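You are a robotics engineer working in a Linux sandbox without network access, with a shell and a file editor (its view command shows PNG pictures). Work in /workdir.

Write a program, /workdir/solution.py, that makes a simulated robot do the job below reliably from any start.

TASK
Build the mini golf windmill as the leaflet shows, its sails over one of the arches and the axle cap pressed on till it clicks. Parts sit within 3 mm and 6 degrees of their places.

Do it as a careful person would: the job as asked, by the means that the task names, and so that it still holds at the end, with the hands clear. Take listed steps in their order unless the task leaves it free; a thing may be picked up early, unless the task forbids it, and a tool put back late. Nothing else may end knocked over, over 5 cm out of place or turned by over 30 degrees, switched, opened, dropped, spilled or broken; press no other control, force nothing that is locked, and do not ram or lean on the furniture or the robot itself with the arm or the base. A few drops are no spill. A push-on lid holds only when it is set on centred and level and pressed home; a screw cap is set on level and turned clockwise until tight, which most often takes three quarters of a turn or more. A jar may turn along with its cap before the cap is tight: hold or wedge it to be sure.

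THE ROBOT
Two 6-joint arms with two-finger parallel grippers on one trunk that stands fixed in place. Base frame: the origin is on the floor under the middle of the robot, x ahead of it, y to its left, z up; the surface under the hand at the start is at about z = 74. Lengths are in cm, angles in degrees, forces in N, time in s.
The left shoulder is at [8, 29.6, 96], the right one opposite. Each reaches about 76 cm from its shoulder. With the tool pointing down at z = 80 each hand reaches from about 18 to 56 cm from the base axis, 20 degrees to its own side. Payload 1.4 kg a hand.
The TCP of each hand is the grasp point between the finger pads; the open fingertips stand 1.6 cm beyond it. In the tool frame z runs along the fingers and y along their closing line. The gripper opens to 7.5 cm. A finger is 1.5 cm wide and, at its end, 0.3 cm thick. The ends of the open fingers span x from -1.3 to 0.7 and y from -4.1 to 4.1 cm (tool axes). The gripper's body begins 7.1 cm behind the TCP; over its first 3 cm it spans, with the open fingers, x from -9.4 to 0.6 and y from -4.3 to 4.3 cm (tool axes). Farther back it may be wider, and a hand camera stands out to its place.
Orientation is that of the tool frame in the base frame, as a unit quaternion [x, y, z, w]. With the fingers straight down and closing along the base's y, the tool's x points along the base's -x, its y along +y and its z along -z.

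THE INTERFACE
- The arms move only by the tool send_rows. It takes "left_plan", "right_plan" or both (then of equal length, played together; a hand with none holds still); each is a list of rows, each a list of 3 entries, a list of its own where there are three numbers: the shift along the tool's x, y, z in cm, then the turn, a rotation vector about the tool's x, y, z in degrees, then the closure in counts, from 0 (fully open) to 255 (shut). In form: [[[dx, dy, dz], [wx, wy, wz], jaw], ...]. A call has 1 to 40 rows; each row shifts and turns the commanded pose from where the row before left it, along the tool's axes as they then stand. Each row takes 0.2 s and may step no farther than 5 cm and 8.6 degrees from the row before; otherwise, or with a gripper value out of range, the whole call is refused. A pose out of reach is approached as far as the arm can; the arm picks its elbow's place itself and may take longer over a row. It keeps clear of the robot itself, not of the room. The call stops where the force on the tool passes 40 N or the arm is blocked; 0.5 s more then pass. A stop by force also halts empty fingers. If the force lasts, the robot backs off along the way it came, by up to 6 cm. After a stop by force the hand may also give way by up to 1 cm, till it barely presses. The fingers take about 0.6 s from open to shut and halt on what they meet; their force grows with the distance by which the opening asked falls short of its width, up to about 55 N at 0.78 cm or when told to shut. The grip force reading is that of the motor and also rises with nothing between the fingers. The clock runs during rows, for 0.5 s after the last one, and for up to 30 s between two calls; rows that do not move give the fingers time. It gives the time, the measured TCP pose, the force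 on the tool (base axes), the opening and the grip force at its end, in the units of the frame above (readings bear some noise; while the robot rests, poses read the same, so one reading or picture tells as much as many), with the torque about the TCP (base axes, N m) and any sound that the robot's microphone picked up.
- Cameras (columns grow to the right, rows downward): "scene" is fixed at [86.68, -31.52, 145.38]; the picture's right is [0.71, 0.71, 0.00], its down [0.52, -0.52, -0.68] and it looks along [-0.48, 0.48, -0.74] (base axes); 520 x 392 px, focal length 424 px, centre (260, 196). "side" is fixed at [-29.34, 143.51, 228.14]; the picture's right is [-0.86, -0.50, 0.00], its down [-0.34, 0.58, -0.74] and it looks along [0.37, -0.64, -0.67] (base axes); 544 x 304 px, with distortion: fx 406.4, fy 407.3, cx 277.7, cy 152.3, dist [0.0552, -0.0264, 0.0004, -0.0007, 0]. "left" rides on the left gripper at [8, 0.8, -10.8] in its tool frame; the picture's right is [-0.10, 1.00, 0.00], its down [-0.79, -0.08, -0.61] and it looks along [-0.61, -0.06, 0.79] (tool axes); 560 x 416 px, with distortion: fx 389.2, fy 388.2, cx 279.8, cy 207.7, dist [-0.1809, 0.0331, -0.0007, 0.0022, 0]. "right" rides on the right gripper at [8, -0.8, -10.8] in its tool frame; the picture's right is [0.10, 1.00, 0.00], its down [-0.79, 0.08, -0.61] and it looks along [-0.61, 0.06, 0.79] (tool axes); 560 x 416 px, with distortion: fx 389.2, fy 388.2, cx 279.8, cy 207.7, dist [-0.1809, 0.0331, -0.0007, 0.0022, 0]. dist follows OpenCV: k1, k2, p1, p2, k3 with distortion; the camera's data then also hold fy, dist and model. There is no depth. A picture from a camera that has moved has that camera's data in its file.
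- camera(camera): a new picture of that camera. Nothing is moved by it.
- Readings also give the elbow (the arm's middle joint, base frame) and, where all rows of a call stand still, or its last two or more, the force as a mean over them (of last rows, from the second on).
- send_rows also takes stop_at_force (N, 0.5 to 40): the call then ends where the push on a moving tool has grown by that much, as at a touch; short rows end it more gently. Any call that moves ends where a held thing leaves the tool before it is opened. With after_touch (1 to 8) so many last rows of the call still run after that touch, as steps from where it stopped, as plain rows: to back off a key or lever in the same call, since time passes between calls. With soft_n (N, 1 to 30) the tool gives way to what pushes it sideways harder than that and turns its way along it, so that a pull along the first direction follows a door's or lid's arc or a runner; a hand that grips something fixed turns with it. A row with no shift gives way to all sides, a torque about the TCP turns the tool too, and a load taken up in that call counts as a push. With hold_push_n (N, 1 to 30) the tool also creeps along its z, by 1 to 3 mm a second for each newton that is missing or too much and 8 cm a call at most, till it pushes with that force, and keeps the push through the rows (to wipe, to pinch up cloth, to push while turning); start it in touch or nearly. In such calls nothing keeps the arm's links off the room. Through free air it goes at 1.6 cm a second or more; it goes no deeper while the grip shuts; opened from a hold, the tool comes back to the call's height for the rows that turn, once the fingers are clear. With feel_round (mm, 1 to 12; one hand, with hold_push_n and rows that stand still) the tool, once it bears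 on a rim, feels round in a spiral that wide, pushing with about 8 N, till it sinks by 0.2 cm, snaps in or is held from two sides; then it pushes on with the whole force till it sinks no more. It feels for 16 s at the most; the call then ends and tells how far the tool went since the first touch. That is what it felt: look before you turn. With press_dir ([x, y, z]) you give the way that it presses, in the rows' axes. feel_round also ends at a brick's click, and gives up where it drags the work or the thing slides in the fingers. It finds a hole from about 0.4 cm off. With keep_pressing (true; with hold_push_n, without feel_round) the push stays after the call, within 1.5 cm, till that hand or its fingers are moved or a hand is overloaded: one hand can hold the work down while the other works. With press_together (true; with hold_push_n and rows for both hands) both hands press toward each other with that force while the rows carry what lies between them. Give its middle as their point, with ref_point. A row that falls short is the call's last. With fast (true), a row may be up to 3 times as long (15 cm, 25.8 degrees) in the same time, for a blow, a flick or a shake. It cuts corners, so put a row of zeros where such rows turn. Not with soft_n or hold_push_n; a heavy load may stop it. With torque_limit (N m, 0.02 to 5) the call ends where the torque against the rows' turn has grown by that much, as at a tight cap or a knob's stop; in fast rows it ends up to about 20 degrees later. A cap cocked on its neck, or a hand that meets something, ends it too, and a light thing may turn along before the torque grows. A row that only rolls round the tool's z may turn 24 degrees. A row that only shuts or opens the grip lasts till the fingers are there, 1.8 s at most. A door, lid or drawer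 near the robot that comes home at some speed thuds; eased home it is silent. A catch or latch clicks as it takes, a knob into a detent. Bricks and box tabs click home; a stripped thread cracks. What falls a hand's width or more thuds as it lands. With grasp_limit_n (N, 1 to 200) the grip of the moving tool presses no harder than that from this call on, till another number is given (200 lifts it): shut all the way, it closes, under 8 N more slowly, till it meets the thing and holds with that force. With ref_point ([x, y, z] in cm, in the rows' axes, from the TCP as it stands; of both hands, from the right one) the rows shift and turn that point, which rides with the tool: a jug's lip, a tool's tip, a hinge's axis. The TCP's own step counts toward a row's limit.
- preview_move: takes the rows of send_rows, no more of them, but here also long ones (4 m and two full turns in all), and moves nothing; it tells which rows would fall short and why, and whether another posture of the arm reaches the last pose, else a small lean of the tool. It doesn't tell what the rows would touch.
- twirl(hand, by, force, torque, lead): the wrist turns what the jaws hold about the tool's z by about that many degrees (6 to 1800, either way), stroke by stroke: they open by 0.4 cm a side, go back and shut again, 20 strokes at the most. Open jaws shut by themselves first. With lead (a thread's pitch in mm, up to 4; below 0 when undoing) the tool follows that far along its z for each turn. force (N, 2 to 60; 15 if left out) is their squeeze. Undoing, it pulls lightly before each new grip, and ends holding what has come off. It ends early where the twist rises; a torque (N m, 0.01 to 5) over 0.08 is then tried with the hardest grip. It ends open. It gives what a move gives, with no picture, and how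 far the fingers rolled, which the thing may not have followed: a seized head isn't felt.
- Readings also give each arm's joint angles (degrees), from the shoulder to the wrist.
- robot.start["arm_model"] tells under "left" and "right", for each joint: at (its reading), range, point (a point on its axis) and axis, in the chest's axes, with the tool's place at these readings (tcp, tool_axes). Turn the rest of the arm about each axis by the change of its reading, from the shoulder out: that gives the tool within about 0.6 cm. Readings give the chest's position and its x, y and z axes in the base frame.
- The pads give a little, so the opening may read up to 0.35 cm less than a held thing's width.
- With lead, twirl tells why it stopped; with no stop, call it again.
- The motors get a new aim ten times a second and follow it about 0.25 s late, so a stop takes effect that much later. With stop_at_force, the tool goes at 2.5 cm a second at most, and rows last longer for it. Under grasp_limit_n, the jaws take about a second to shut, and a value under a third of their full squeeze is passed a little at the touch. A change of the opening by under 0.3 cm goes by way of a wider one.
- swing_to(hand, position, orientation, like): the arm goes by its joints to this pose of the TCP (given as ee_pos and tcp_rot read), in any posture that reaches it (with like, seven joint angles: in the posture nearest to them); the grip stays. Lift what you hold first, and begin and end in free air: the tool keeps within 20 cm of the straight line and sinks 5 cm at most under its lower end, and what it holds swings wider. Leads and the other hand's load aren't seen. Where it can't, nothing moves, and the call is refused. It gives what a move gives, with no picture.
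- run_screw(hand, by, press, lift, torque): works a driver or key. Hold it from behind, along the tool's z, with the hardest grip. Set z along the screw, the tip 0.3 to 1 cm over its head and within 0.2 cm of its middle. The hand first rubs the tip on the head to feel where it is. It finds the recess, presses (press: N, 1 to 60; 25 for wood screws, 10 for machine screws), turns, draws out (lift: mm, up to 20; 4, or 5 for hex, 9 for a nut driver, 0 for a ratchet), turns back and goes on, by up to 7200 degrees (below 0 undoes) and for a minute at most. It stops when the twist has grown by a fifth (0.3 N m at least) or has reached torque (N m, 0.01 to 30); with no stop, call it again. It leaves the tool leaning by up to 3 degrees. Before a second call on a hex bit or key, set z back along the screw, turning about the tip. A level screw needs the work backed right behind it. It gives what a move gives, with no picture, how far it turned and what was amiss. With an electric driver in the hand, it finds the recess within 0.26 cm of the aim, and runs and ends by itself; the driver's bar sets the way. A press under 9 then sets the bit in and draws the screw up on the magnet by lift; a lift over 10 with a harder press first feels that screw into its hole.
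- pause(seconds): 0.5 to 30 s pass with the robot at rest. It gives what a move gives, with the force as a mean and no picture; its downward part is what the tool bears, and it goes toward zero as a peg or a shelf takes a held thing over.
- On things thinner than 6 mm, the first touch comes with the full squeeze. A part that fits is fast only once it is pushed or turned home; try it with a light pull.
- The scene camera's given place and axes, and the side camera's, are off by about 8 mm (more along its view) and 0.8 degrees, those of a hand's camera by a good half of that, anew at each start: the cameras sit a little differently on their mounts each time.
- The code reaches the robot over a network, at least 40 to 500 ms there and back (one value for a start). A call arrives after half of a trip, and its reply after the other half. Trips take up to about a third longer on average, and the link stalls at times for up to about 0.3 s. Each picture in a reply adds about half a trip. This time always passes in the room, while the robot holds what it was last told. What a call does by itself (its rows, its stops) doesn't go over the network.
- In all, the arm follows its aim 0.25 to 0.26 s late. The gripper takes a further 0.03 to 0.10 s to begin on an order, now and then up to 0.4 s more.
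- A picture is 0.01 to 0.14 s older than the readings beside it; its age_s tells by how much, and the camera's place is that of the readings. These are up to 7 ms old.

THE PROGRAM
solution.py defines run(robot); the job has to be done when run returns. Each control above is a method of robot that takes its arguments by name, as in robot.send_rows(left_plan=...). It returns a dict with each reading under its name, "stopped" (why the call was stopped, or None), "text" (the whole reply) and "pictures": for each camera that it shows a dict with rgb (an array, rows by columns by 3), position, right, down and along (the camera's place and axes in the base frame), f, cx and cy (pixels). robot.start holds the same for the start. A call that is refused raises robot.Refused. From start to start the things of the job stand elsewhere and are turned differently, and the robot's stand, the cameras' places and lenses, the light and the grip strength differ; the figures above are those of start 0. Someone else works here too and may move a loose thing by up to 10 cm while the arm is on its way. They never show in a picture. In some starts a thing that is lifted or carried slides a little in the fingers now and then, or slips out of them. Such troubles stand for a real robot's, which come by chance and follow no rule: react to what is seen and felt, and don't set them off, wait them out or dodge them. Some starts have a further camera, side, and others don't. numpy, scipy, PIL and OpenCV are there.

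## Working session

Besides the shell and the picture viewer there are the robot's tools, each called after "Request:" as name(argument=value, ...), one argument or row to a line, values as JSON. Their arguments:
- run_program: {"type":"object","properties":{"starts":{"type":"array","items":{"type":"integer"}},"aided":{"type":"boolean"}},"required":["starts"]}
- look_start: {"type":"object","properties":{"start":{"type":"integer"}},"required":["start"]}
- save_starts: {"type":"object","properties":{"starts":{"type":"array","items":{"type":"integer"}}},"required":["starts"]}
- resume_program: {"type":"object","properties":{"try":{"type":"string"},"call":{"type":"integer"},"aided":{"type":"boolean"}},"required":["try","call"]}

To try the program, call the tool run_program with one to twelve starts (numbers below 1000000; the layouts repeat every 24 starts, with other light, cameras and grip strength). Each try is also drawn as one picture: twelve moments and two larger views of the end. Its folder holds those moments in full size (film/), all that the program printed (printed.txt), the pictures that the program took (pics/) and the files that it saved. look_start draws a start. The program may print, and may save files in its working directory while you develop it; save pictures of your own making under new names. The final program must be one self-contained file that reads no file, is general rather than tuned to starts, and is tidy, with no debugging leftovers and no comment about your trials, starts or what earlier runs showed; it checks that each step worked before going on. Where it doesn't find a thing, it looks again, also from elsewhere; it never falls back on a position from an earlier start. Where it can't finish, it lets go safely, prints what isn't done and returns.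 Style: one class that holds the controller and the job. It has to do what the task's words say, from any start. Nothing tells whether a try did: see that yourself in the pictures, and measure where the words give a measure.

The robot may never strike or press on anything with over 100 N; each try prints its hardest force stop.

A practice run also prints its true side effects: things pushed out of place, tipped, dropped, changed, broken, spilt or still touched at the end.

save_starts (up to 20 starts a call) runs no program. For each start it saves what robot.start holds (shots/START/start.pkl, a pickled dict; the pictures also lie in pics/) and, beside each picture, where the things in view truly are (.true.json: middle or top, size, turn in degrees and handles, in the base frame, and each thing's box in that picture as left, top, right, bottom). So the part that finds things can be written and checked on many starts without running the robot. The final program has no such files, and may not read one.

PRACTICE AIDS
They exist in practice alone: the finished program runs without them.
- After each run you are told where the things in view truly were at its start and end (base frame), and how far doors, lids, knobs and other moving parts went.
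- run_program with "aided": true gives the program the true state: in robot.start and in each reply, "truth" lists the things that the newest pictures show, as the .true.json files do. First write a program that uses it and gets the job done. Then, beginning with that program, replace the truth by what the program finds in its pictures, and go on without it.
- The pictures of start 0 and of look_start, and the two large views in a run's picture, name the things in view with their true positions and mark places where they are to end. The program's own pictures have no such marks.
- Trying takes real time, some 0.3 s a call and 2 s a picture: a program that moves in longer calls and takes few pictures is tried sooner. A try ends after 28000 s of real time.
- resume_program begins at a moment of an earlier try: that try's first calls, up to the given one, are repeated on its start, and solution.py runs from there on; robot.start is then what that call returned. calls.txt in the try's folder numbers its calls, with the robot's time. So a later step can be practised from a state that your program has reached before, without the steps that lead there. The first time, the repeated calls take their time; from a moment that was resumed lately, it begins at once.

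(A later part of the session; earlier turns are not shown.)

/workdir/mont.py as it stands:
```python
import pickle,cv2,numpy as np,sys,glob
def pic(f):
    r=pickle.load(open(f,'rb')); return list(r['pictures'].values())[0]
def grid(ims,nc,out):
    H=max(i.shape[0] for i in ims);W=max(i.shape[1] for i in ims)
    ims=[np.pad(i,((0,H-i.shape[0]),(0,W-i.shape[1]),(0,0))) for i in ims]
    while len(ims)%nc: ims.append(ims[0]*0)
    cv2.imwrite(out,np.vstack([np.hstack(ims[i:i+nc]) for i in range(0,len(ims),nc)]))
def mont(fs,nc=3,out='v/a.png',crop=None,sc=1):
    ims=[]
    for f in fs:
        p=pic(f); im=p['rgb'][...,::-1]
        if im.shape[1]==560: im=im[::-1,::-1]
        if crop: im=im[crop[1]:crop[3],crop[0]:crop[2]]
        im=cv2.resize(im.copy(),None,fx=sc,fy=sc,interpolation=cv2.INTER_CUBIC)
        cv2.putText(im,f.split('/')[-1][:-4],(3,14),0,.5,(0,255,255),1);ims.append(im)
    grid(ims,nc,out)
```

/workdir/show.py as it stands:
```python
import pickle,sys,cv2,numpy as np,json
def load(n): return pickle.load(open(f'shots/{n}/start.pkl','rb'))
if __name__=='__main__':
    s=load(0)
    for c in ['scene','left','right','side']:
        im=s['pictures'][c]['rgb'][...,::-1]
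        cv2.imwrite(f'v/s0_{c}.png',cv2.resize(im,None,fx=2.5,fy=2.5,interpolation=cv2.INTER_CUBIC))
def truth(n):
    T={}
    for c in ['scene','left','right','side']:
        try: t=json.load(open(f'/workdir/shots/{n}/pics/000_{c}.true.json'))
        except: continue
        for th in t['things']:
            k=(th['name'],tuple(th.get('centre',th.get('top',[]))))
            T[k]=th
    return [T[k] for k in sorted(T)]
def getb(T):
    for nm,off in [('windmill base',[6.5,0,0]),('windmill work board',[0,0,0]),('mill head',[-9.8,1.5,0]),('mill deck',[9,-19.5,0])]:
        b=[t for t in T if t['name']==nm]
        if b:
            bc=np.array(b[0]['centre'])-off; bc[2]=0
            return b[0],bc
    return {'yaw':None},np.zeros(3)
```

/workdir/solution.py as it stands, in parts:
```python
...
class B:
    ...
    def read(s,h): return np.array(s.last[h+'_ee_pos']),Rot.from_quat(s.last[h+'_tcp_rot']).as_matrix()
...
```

View /workdir/v/a.png

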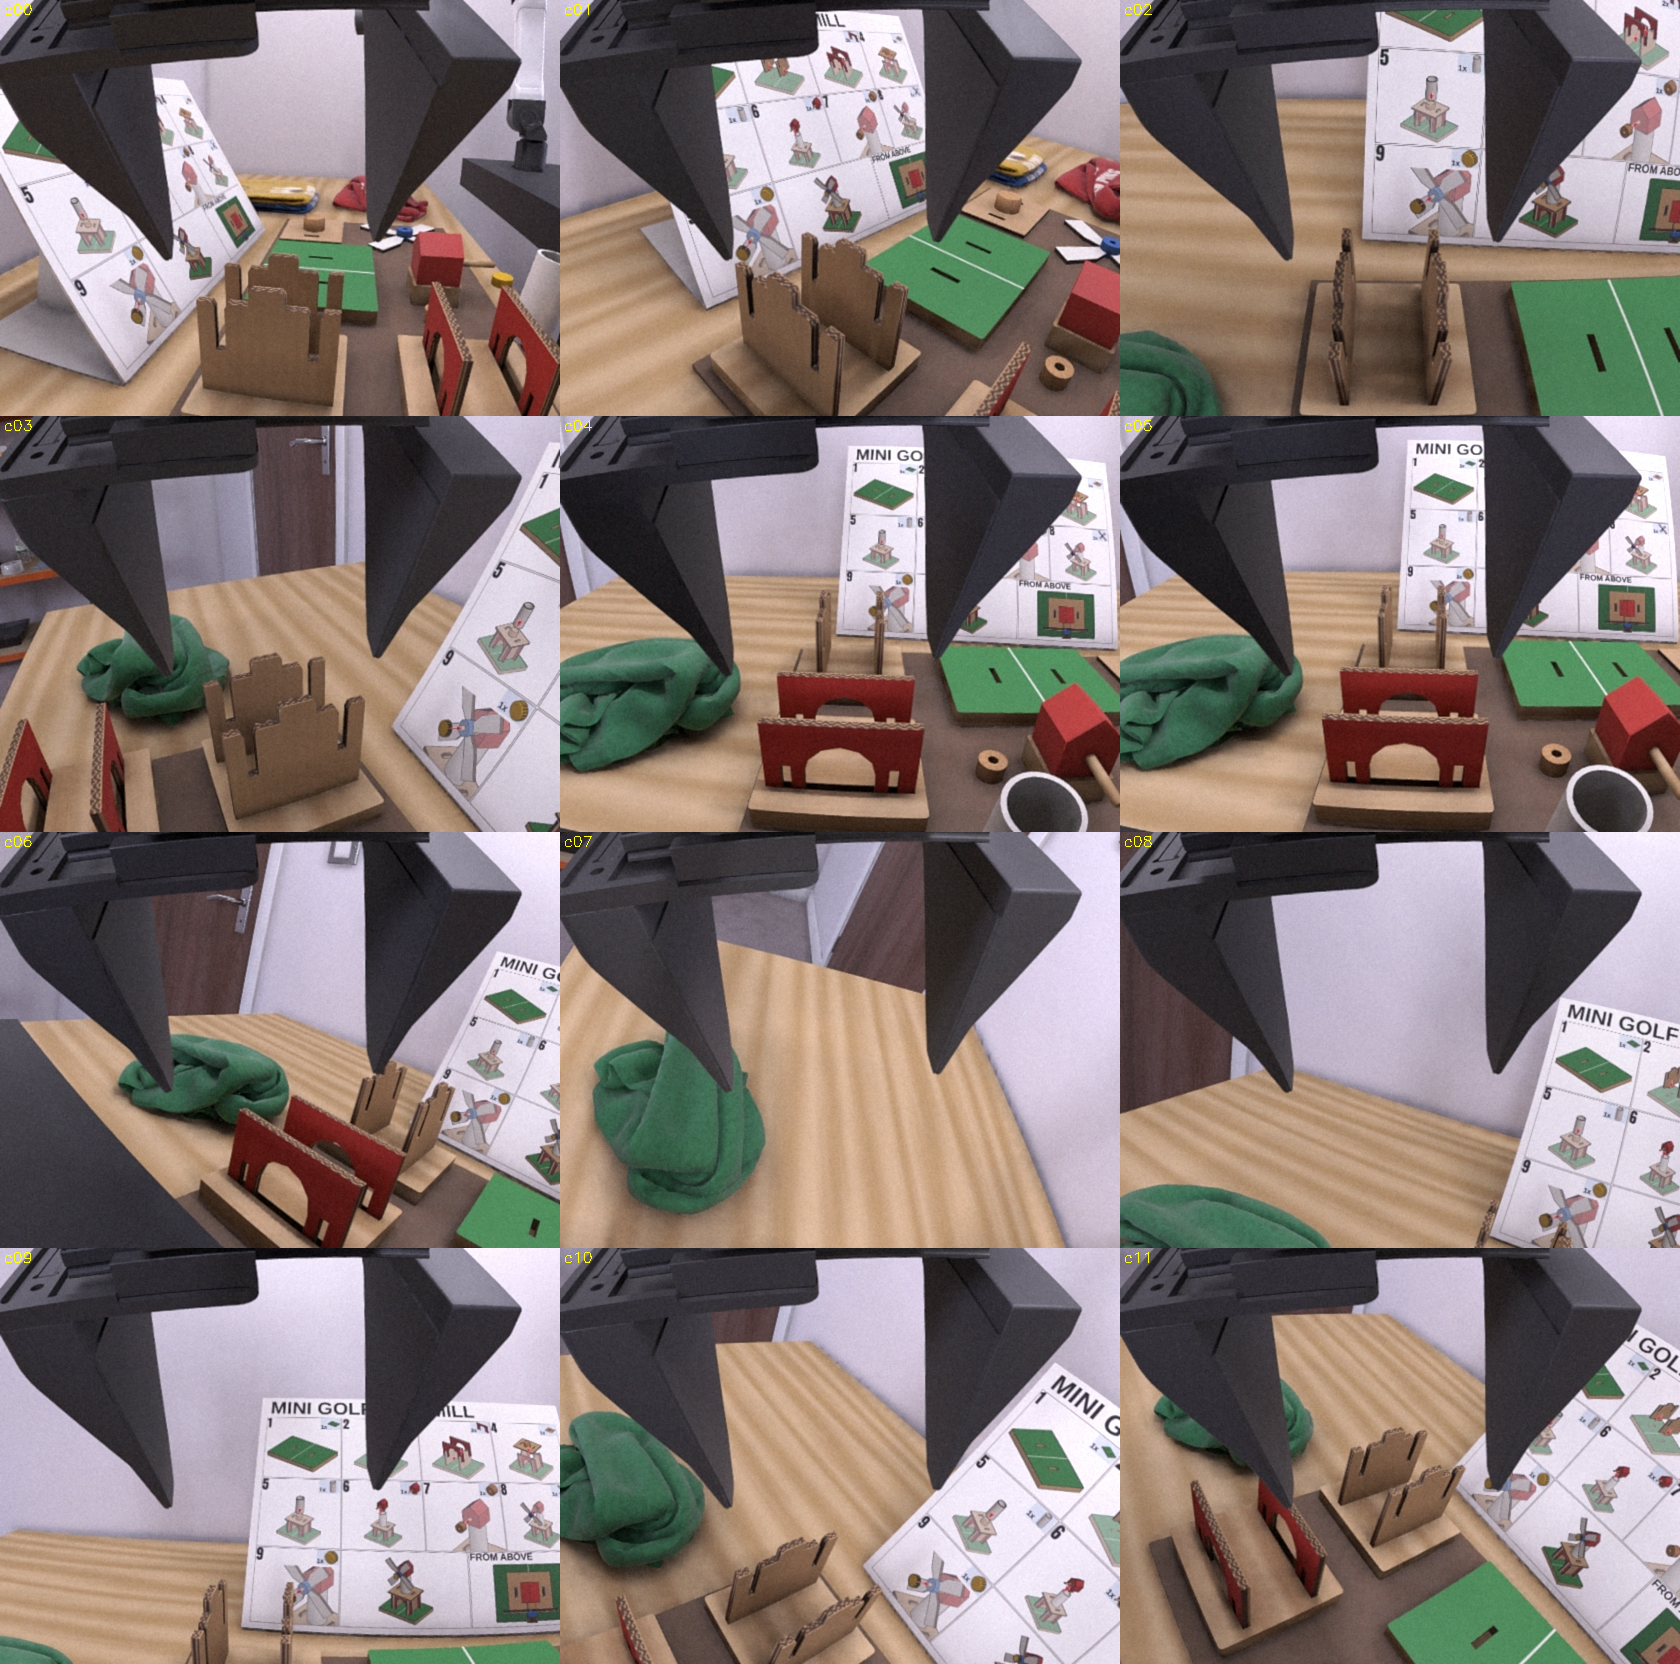

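View /workdir/v/b.png

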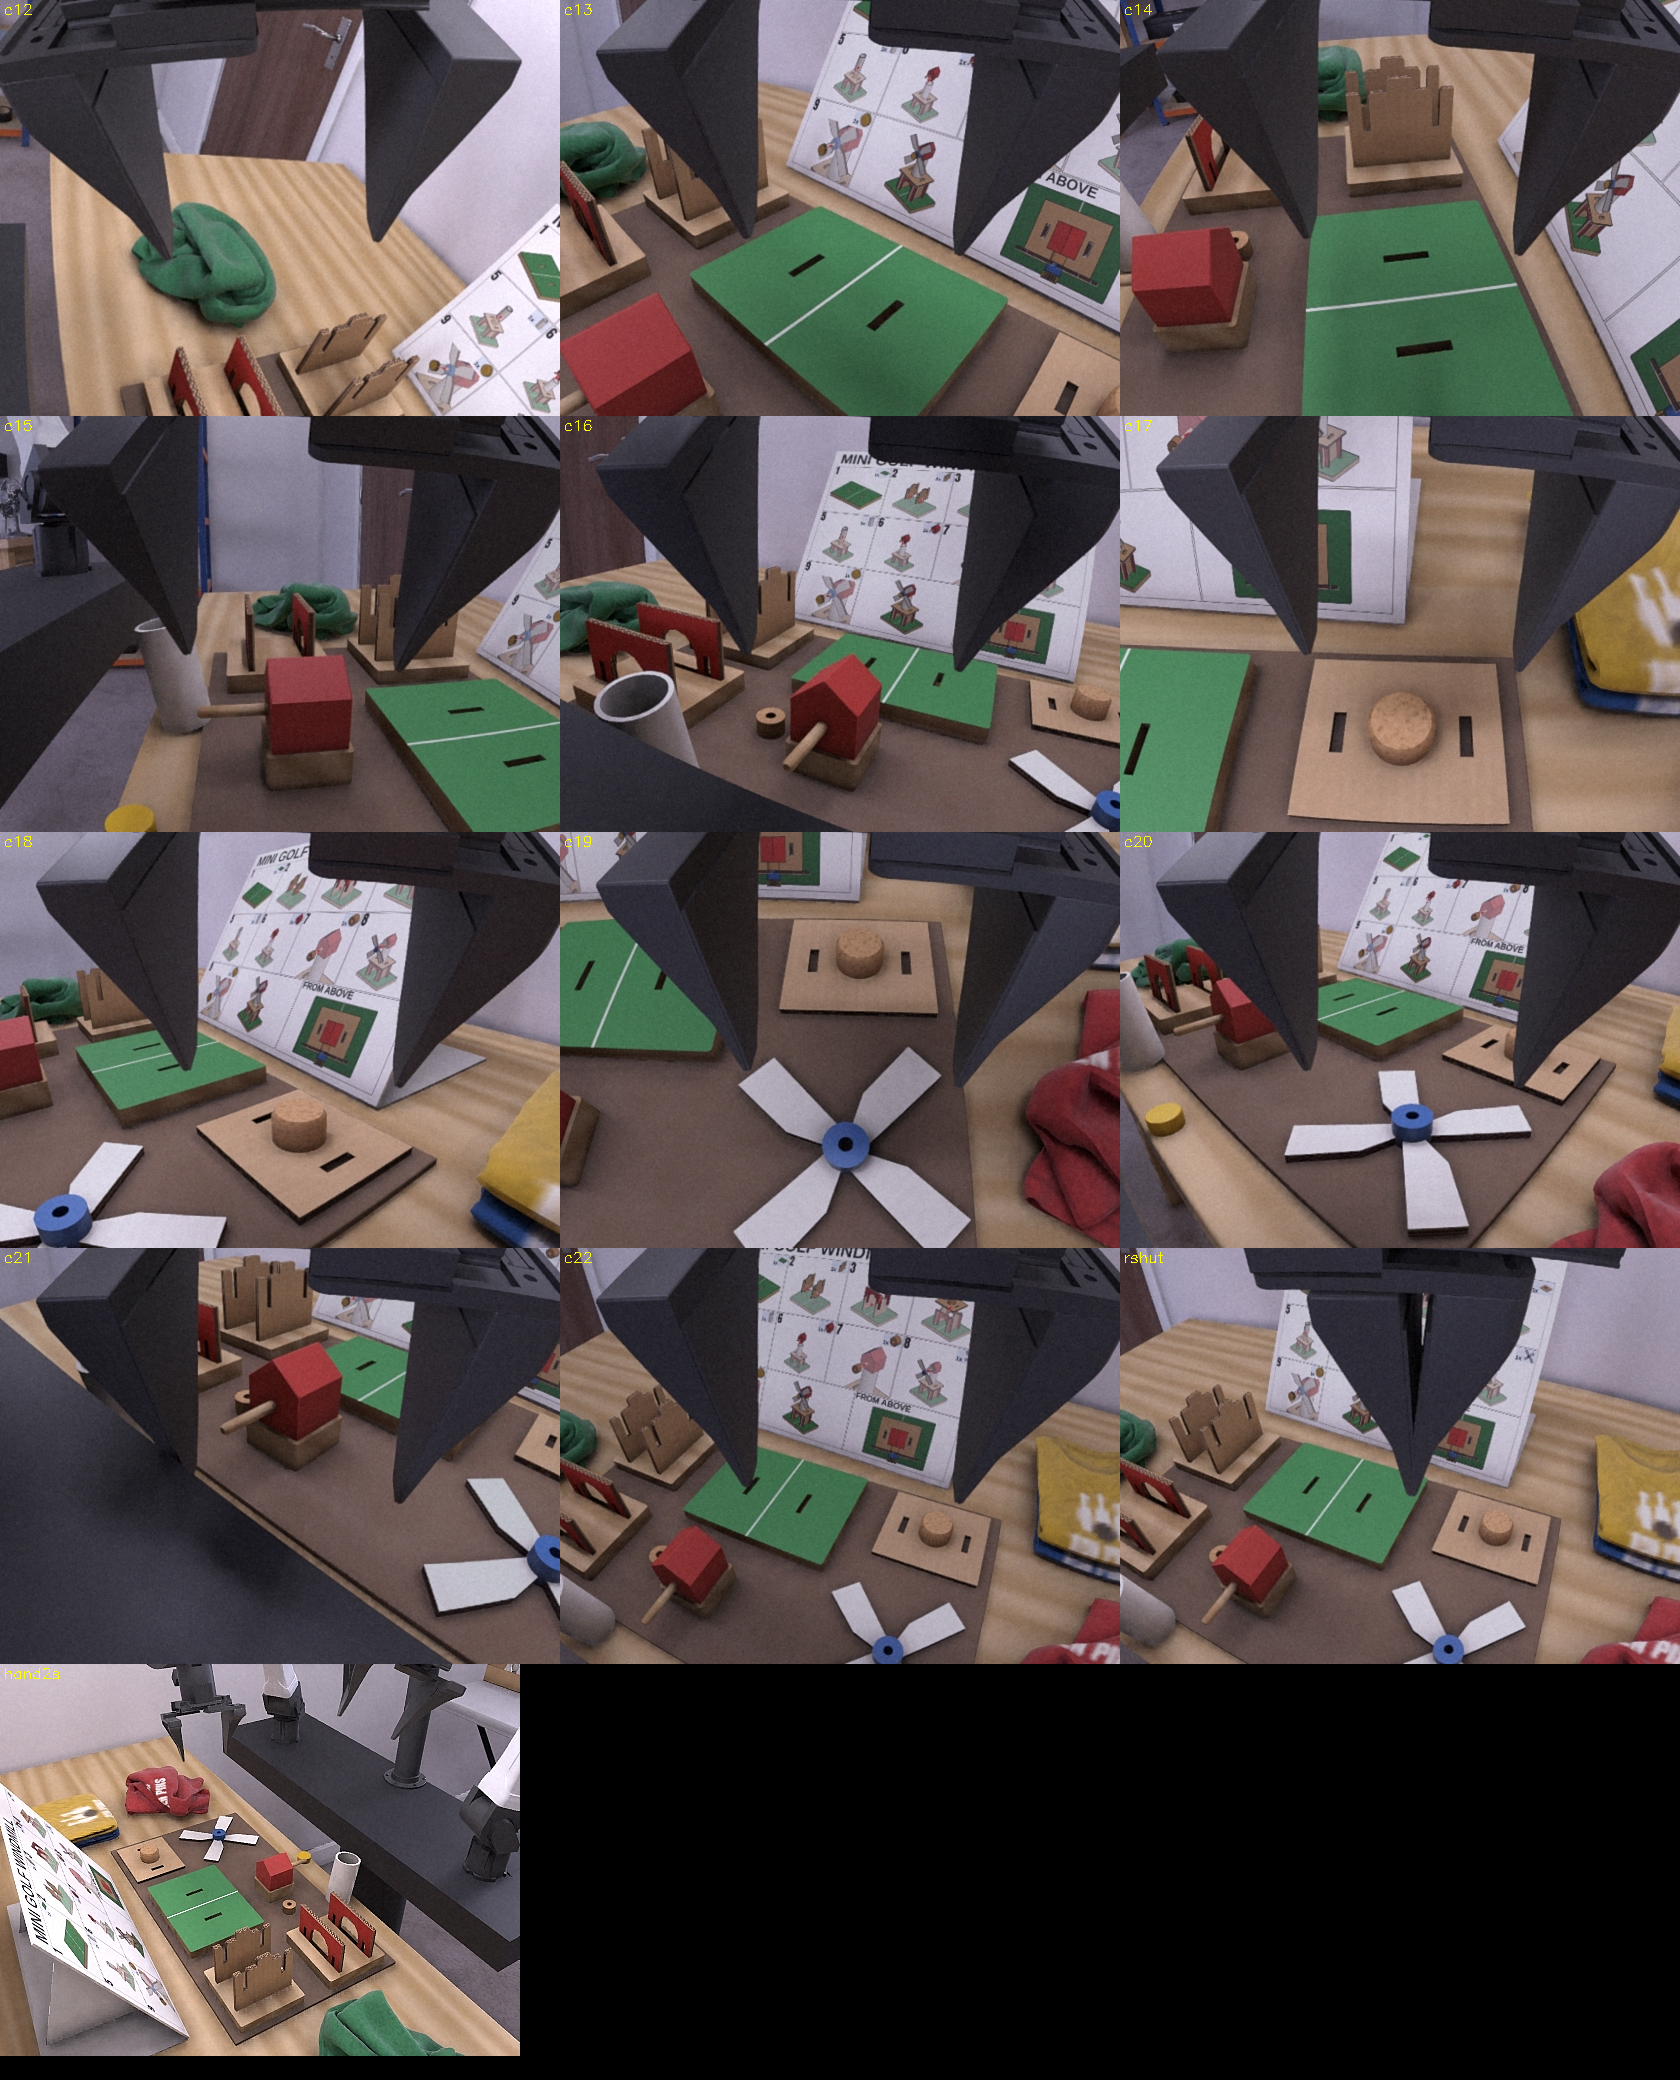

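```bash
mkdir -p /workdir/src && cd /workdir
cat > src/a_geom.py <<'E'
"""Builds the mini golf windmill with two arms, guided by edge models fitted to the pictures.

Lengths are in cm and poses are 4 x 4 matrices. "World" is the frame of the work board: its origin
lies on the table under the board's middle, x points away from the robot and z up.
"""
import itertools

import cv2
import numpy as np
from scipy import ndimage
from scipy.spatial.transform import Rotation

# ---------------------------------------------------------------- geometry

EYE = np.eye(3)
X, Y, Z = EYE


def unit(v):
    return v / (np.linalg.norm(v, axis=-1, keepdims=True) + 1e-12)


def skew(v):
    return np.array([[0, -v[2], v[1]], [v[2], 0, -v[0]], [-v[1], v[0], 0]])


def rot(w):
    """Rotation matrix of a rotation vector in radians."""
    angle = np.sqrt(w @ w)
    if angle < 1e-12:
        return EYE.copy()
    k = skew(w / angle)
    return EYE + np.sin(angle) * k + (1 - np.cos(angle)) * (k @ k)


def rotvec(R):
    v = np.array([R[2, 1] - R[1, 2], R[0, 2] - R[2, 0], R[1, 0] - R[0, 1]]) / 2
    sine, cosine = np.sqrt(v @ v), (R[0, 0] + R[1, 1] + R[2, 2] - 1) / 2
    if cosine < -0.99:
        return Rotation.from_matrix(R[:3, :3]).as_rotvec()
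    return v * (np.arctan2(sine, cosine) / sine) if sine > 1e-12 else v


def turn(axis, degrees):
    return rot(axis * np.radians(degrees))


def pose(p=(0, 0, 0), R=EYE):
    T = np.eye(4)
    T[:3, :3], T[:3, 3] = R, p
    return T


def inv(T):
    return pose(-T[:3, 3] @ T[:3, :3], T[:3, :3].T)


def apply(T, points):
    return np.asarray(points, float) @ T[:3, :3].T + T[:3, 3]


def nudge(T, d):
    """T shifted by d[:3] and turned about its own origin by d[3:], both in the outer axes."""
    return pose(T[:3, 3] + d[:3], rot(d[3:]) @ T[:3, :3])


def gap(A, B):
    """The nudge that takes B to A."""
    return np.concatenate([A[:3, 3] - B[:3, 3], rotvec(A[:3, :3] @ B[:3, :3].T)])


def shifted(T, v):
    return pose(T[:3, 3] + v, T[:3, :3])


def spread(cm, degrees):
    """Covariance of a nudge with these standard deviations (one for all axes, or three)."""
    return np.diag(np.r_[np.ones(3) * cm, np.ones(3) * np.radians(degrees)] ** 2)


def yaw_of(T):
    return np.degrees(np.arctan2(T[1, 0], T[0, 0]))


def angle_between(a, b):
    return np.degrees(np.arccos(np.clip(unit(a) @ unit(b), -1, 1)))


E
cat > src/b_solid.py <<'E'
# ---------------------------------------------------------------- solids

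# The outline's two axes and the extrusion's axis of a prism, as columns.
ALONG = {"z": EYE, "x": np.array([Y, Z, X]).T, "y": np.array([X, Z, -Y]).T}


def rect(x, y, half_x, half_y):
    return np.array([[-1, -1], [1, -1], [1, 1], [-1, 1]]) * [half_x, half_y] + [x, y]


def circle(x, y, radius, corners=28):
    a = np.arange(corners) * 2 * np.pi / corners
    return np.c_[np.cos(a), np.sin(a)] * radius * 1.004 + [x, y]


def mirrored(right_half):
    """A counter-clockwise outline from its right half, listed from the bottom up."""
    half = np.array(right_half, float)
    return np.vstack([half, half[::-1] * [-1, 1]])


class Prism:
    """An extruded outline with the colours of its ends and sides, and marks drawn on its ends.

    A mark is (outline, colour, end), with end 1 for the high end and -1 for the low one.
    """

    def __init__(self, outline, low, high, axis, ends, sides=None, marks=(), smooth=False):
        self.outline, self.low, self.high = np.array(outline, float), low, high
        self.axes = ALONG[axis]
        sides = sides or ends
        rows = []
        for a, b, normal, before in self._sides(self.outline):
            for height, up in ((low, -Z), (high, Z)):
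                rows.append((a + Z * height, b + Z * height, up, normal, -normal, -up,
                             ends, sides, False))
            convex = np.cross(before, normal)[2] > 0
            if convex or before @ normal < 0.8:
                rows.append((a + Z * low, a + Z * high, normal, before, np.cross(Z, normal),
                             np.cross(before, Z), sides, sides, smooth or before @ normal > 0.8))
        for mark, colour, end in marks:
            lift = Z * (high if end > 0 else low)
            for a, b, normal, _ in self._sides(mark):
                rows.append((a + lift, b + lift, Z * end, Z * end, normal, -normal, ends, colour,
                             False))
        # Per edge: its two ends, its faces' normals, and the ways from it into these faces.
        self.edges = np.array([row[:6] for row in rows]) @ self.axes.T
        self.colours = np.array([[COLOUR_INDEX[name] for name in row[6:8]] for row in rows])
        self.only_outline = np.array([row[8] for row in rows])
        corners = self.edges[:, 0]
        self.middle = (corners.min(0) + corners.max(0)) / 2
        self.radius = np.linalg.norm(corners - self.middle, axis=1).max()

    @staticmethod
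    def _sides(outline):
        a = np.c_[outline, np.zeros(len(outline))]
        b = np.roll(a, -1, 0)
        normals = unit(np.cross(b - a, Z))
        return zip(a, b, normals, np.roll(normals, 1, 0))

    def hides(self, points, eye):
        """Whether the solid lies between each point and the eye (all in the solid's frame)."""
        hidden = np.zeros(len(points), bool)
        rays = unit(eye - points)
        near = np.flatnonzero(
            np.linalg.norm(np.cross(self.middle - points, rays), axis=1) < self.radius + 0.01)
        start = (points[near] + 0.03 * rays[near]) @ self.axes
        way = eye @ self.axes - start
        rise = np.where(np.abs(way[:, 2]) < 1e-9, 1e-9, way[:, 2])
        t = np.sort((np.array([self.low + 1e-3, self.high - 1e-3]) - start[:, 2:]) / rise[:, None])
        t = np.clip(t, 0, 1)
        keep = t[:, 1] > t[:, 0]
        near, start, way, t = near[keep], start[keep], way[keep], t[keep]
        a = self.outline[None] - start[:, None, :2]
        e = np.roll(self.outline, -1, 0) - self.outline
        wx, wy = way[:, :1], way[:, 1:2]
        det = wx * e[:, 1] - wy * e[:, 0] + 1e-12
        on_ray = (a[..., 0] * e[:, 1] - a[..., 1] * e[:, 0]) / det
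        on_side = (a[..., 0] * wy - a[..., 1] * wx) / det
        crossing = (on_side >= 0) & (on_side < 1) & (on_ray > t[:, :1])
        hidden[near] = (crossing.sum(1) % 2 == 1) | (crossing & (on_ray < t[:, 1:])).any(1)
        return hidden


class Shape:
    """A rigid thing made of prisms, with sample points along all its edges."""

    def __init__(self, prisms, step=0.4):
        self.prisms = prisms
        edges = np.concatenate([p.edges for p in prisms])
        lengths = np.linalg.norm(edges[:, 1] - edges[:, 0], axis=1)
        counts = np.maximum(1, np.round(lengths / step)).astype(int)
        self.edge = np.repeat(np.arange(len(edges)), counts)
        self.share = np.concatenate([(np.arange(n) + 0.5) / n for n in counts])[:, None]
        edges = edges[self.edge]
        self.points = edges[:, 0] * (1 - self.share) + edges[:, 1] * self.share
        self.tangents = unit(edges[:, 1] - edges[:, 0])
        self.normals, self.inwards = edges[:, 2:4], edges[:, 4:6]
        self.lengths = (lengths / counts)[self.edge]
        self.colours = np.concatenate([p.colours for p in prisms])[self.edge]
        self.only_outline = np.concatenate([p.only_outline for p in prisms])[self.edge]

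    def hides(self, points, eye):
        hidden = np.zeros(len(points), bool)
        for prism in self.prisms:
            hidden |= prism.hides(points, eye)
        return hidden


E
cat > dev0.py <<'E'
exec(open('/workdir/src/a_geom.py').read())
import pickle
from scipy.optimize import least_squares
class Cam:
    def __init__(s,p):
        s.rgb=p['rgb']; s.T=pose(p['position'],Rotation.from_matrix(np.array([p['right'],p['down'],p['along']]).T).as_matrix())
        s.K=np.array([[p['f'],0,p['cx']],[0,p.get('fy',p['f']),p['cy']],[0,0,1]]); s.D=np.array(p.get('dist',np.zeros(5)),float)
    def proj(s,P,T=None):
        c=apply(inv(s.T if T is None else T),P)
        return cv2.projectPoints(c.reshape(-1,3),np.zeros(3),np.zeros(3),s.K,s.D)[0][:,0]
    def ray(s,px):
        u=cv2.undistortPoints(np.array(px,float).reshape(-1,1,2),s.K,s.D)[:,0]
        return np.c_[u,np.ones(len(u))]@s.T[:3,:3].T
    def hit(s,px,ax,v):
        d=s.ray(px);o=s.T[:3,3]; return o+d*((v-o[ax])/d[:,ax])[:,None]
def cam(f,O=(39,4,74)):
    c=Cam(list(pickle.load(open(f,'rb'))['pictures'].values())[0]); c.T[:3,3]-=O; return c
E
python3 - <<'E'
exec(open('dev0.py').read())
def un(pts,col,row): return np.array([559,415])-(np.array(pts,float)-[560*col,416*row])
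np.set_printoptions(precision=2,suppress=True)
def fit(c,P,px):
    T0=c.T.copy()
    r=least_squares(lambda d:np.r_[(c.proj(np.array(P,float),nudge(T0,d))-px).ravel(),d[:3]/1,d[3:]/.06],np.zeros(6))
    c.T=nudge(T0,r.x);print('fit',r.x[:3],np.degrees(r.x[3:]),r.fun[:-6])
c=cam('runs/004_start5/c13.pkl')
fit(c,[[-.5,9.5,2.4],[13.5,9.5,2.4],[13.5,-9.5,2.4],[13.5,0,2.4],[-.5,0,2.4]],un([[690,274],[820,206],[1008,297],[901,246],[766,344]],1,0))
print(c.hit(un([[789,271],[818,254],[825,258],[795,276],[867,324],[897,299],[904,304],[874,331]],1,0),2,2.4))
c=cam('runs/004_start5/c14.pkl')
fit(c,[[13.5,9.5,2.4],[13.5,0,2.4],[-.5,0,2.4],[15,27,.6],[-5,1.5,8.7]],un([[1477,201],[1516,285],[1307,310],[1457,136],[1233,246]],2,0))
print('wall',c.hit(un([[1351,166],[1449,159],[1453,90],[1347,94],[1382,72],[1417,70],[1361,130],[1368,130],[1433,125],[1441,125]],2,0),1,16.7))
print('rack',c.hit(un([[1346,180],[1463,171]],2,0),2,2.6),c.hit(un([[1347,195],[1462,187]],2,0),2,.6))
E
```

```text
fit [-0.42 -0.34 -0.29] [ 0.14  3.56 -1.65] [ 0.21 -0.24 -0.21 -0.17 -0.05 -0.47  0.22  0.61 -0.16  0.22]
[[ 5.07  4.29  2.4 ]
 [ 8.06  4.21  2.4 ]
 [ 8.07  3.43  2.4 ]
 [ 5.    3.53  2.4 ]
 [ 4.99 -3.45  2.4 ]
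 [ 8.16 -3.51  2.4 ]
 [ 8.08 -4.16  2.4 ]
 [ 4.83 -4.16  2.4 ]]
fit [ 1.93 -2.49  0.65] [0.93 8.85 0.45] [-2.22 -3.93  4.61  1.07 -9.25 -2.76  0.51  1.79  5.9   3.61]
wall [[ 2.13 16.7   4.12]
 [12.15 16.7   3.25]
 [12.92 16.7  10.63]
 [ 3.19 16.7  11.7 ]
 [ 6.64 16.7  13.25]
 [ 9.76 16.7  12.98]
 [ 3.83 16.7   7.91]
 [ 4.49 16.7   7.8 ]
 [10.78 16.7   7.33]
 [11.56 16.7   7.21]]
rack [[ 1.31 16.62  2.6 ]
 [13.25 15.08  2.6 ]] [[ 1.01 16.8   0.6 ]
 [13.11 15.16  0.6 ]]
```

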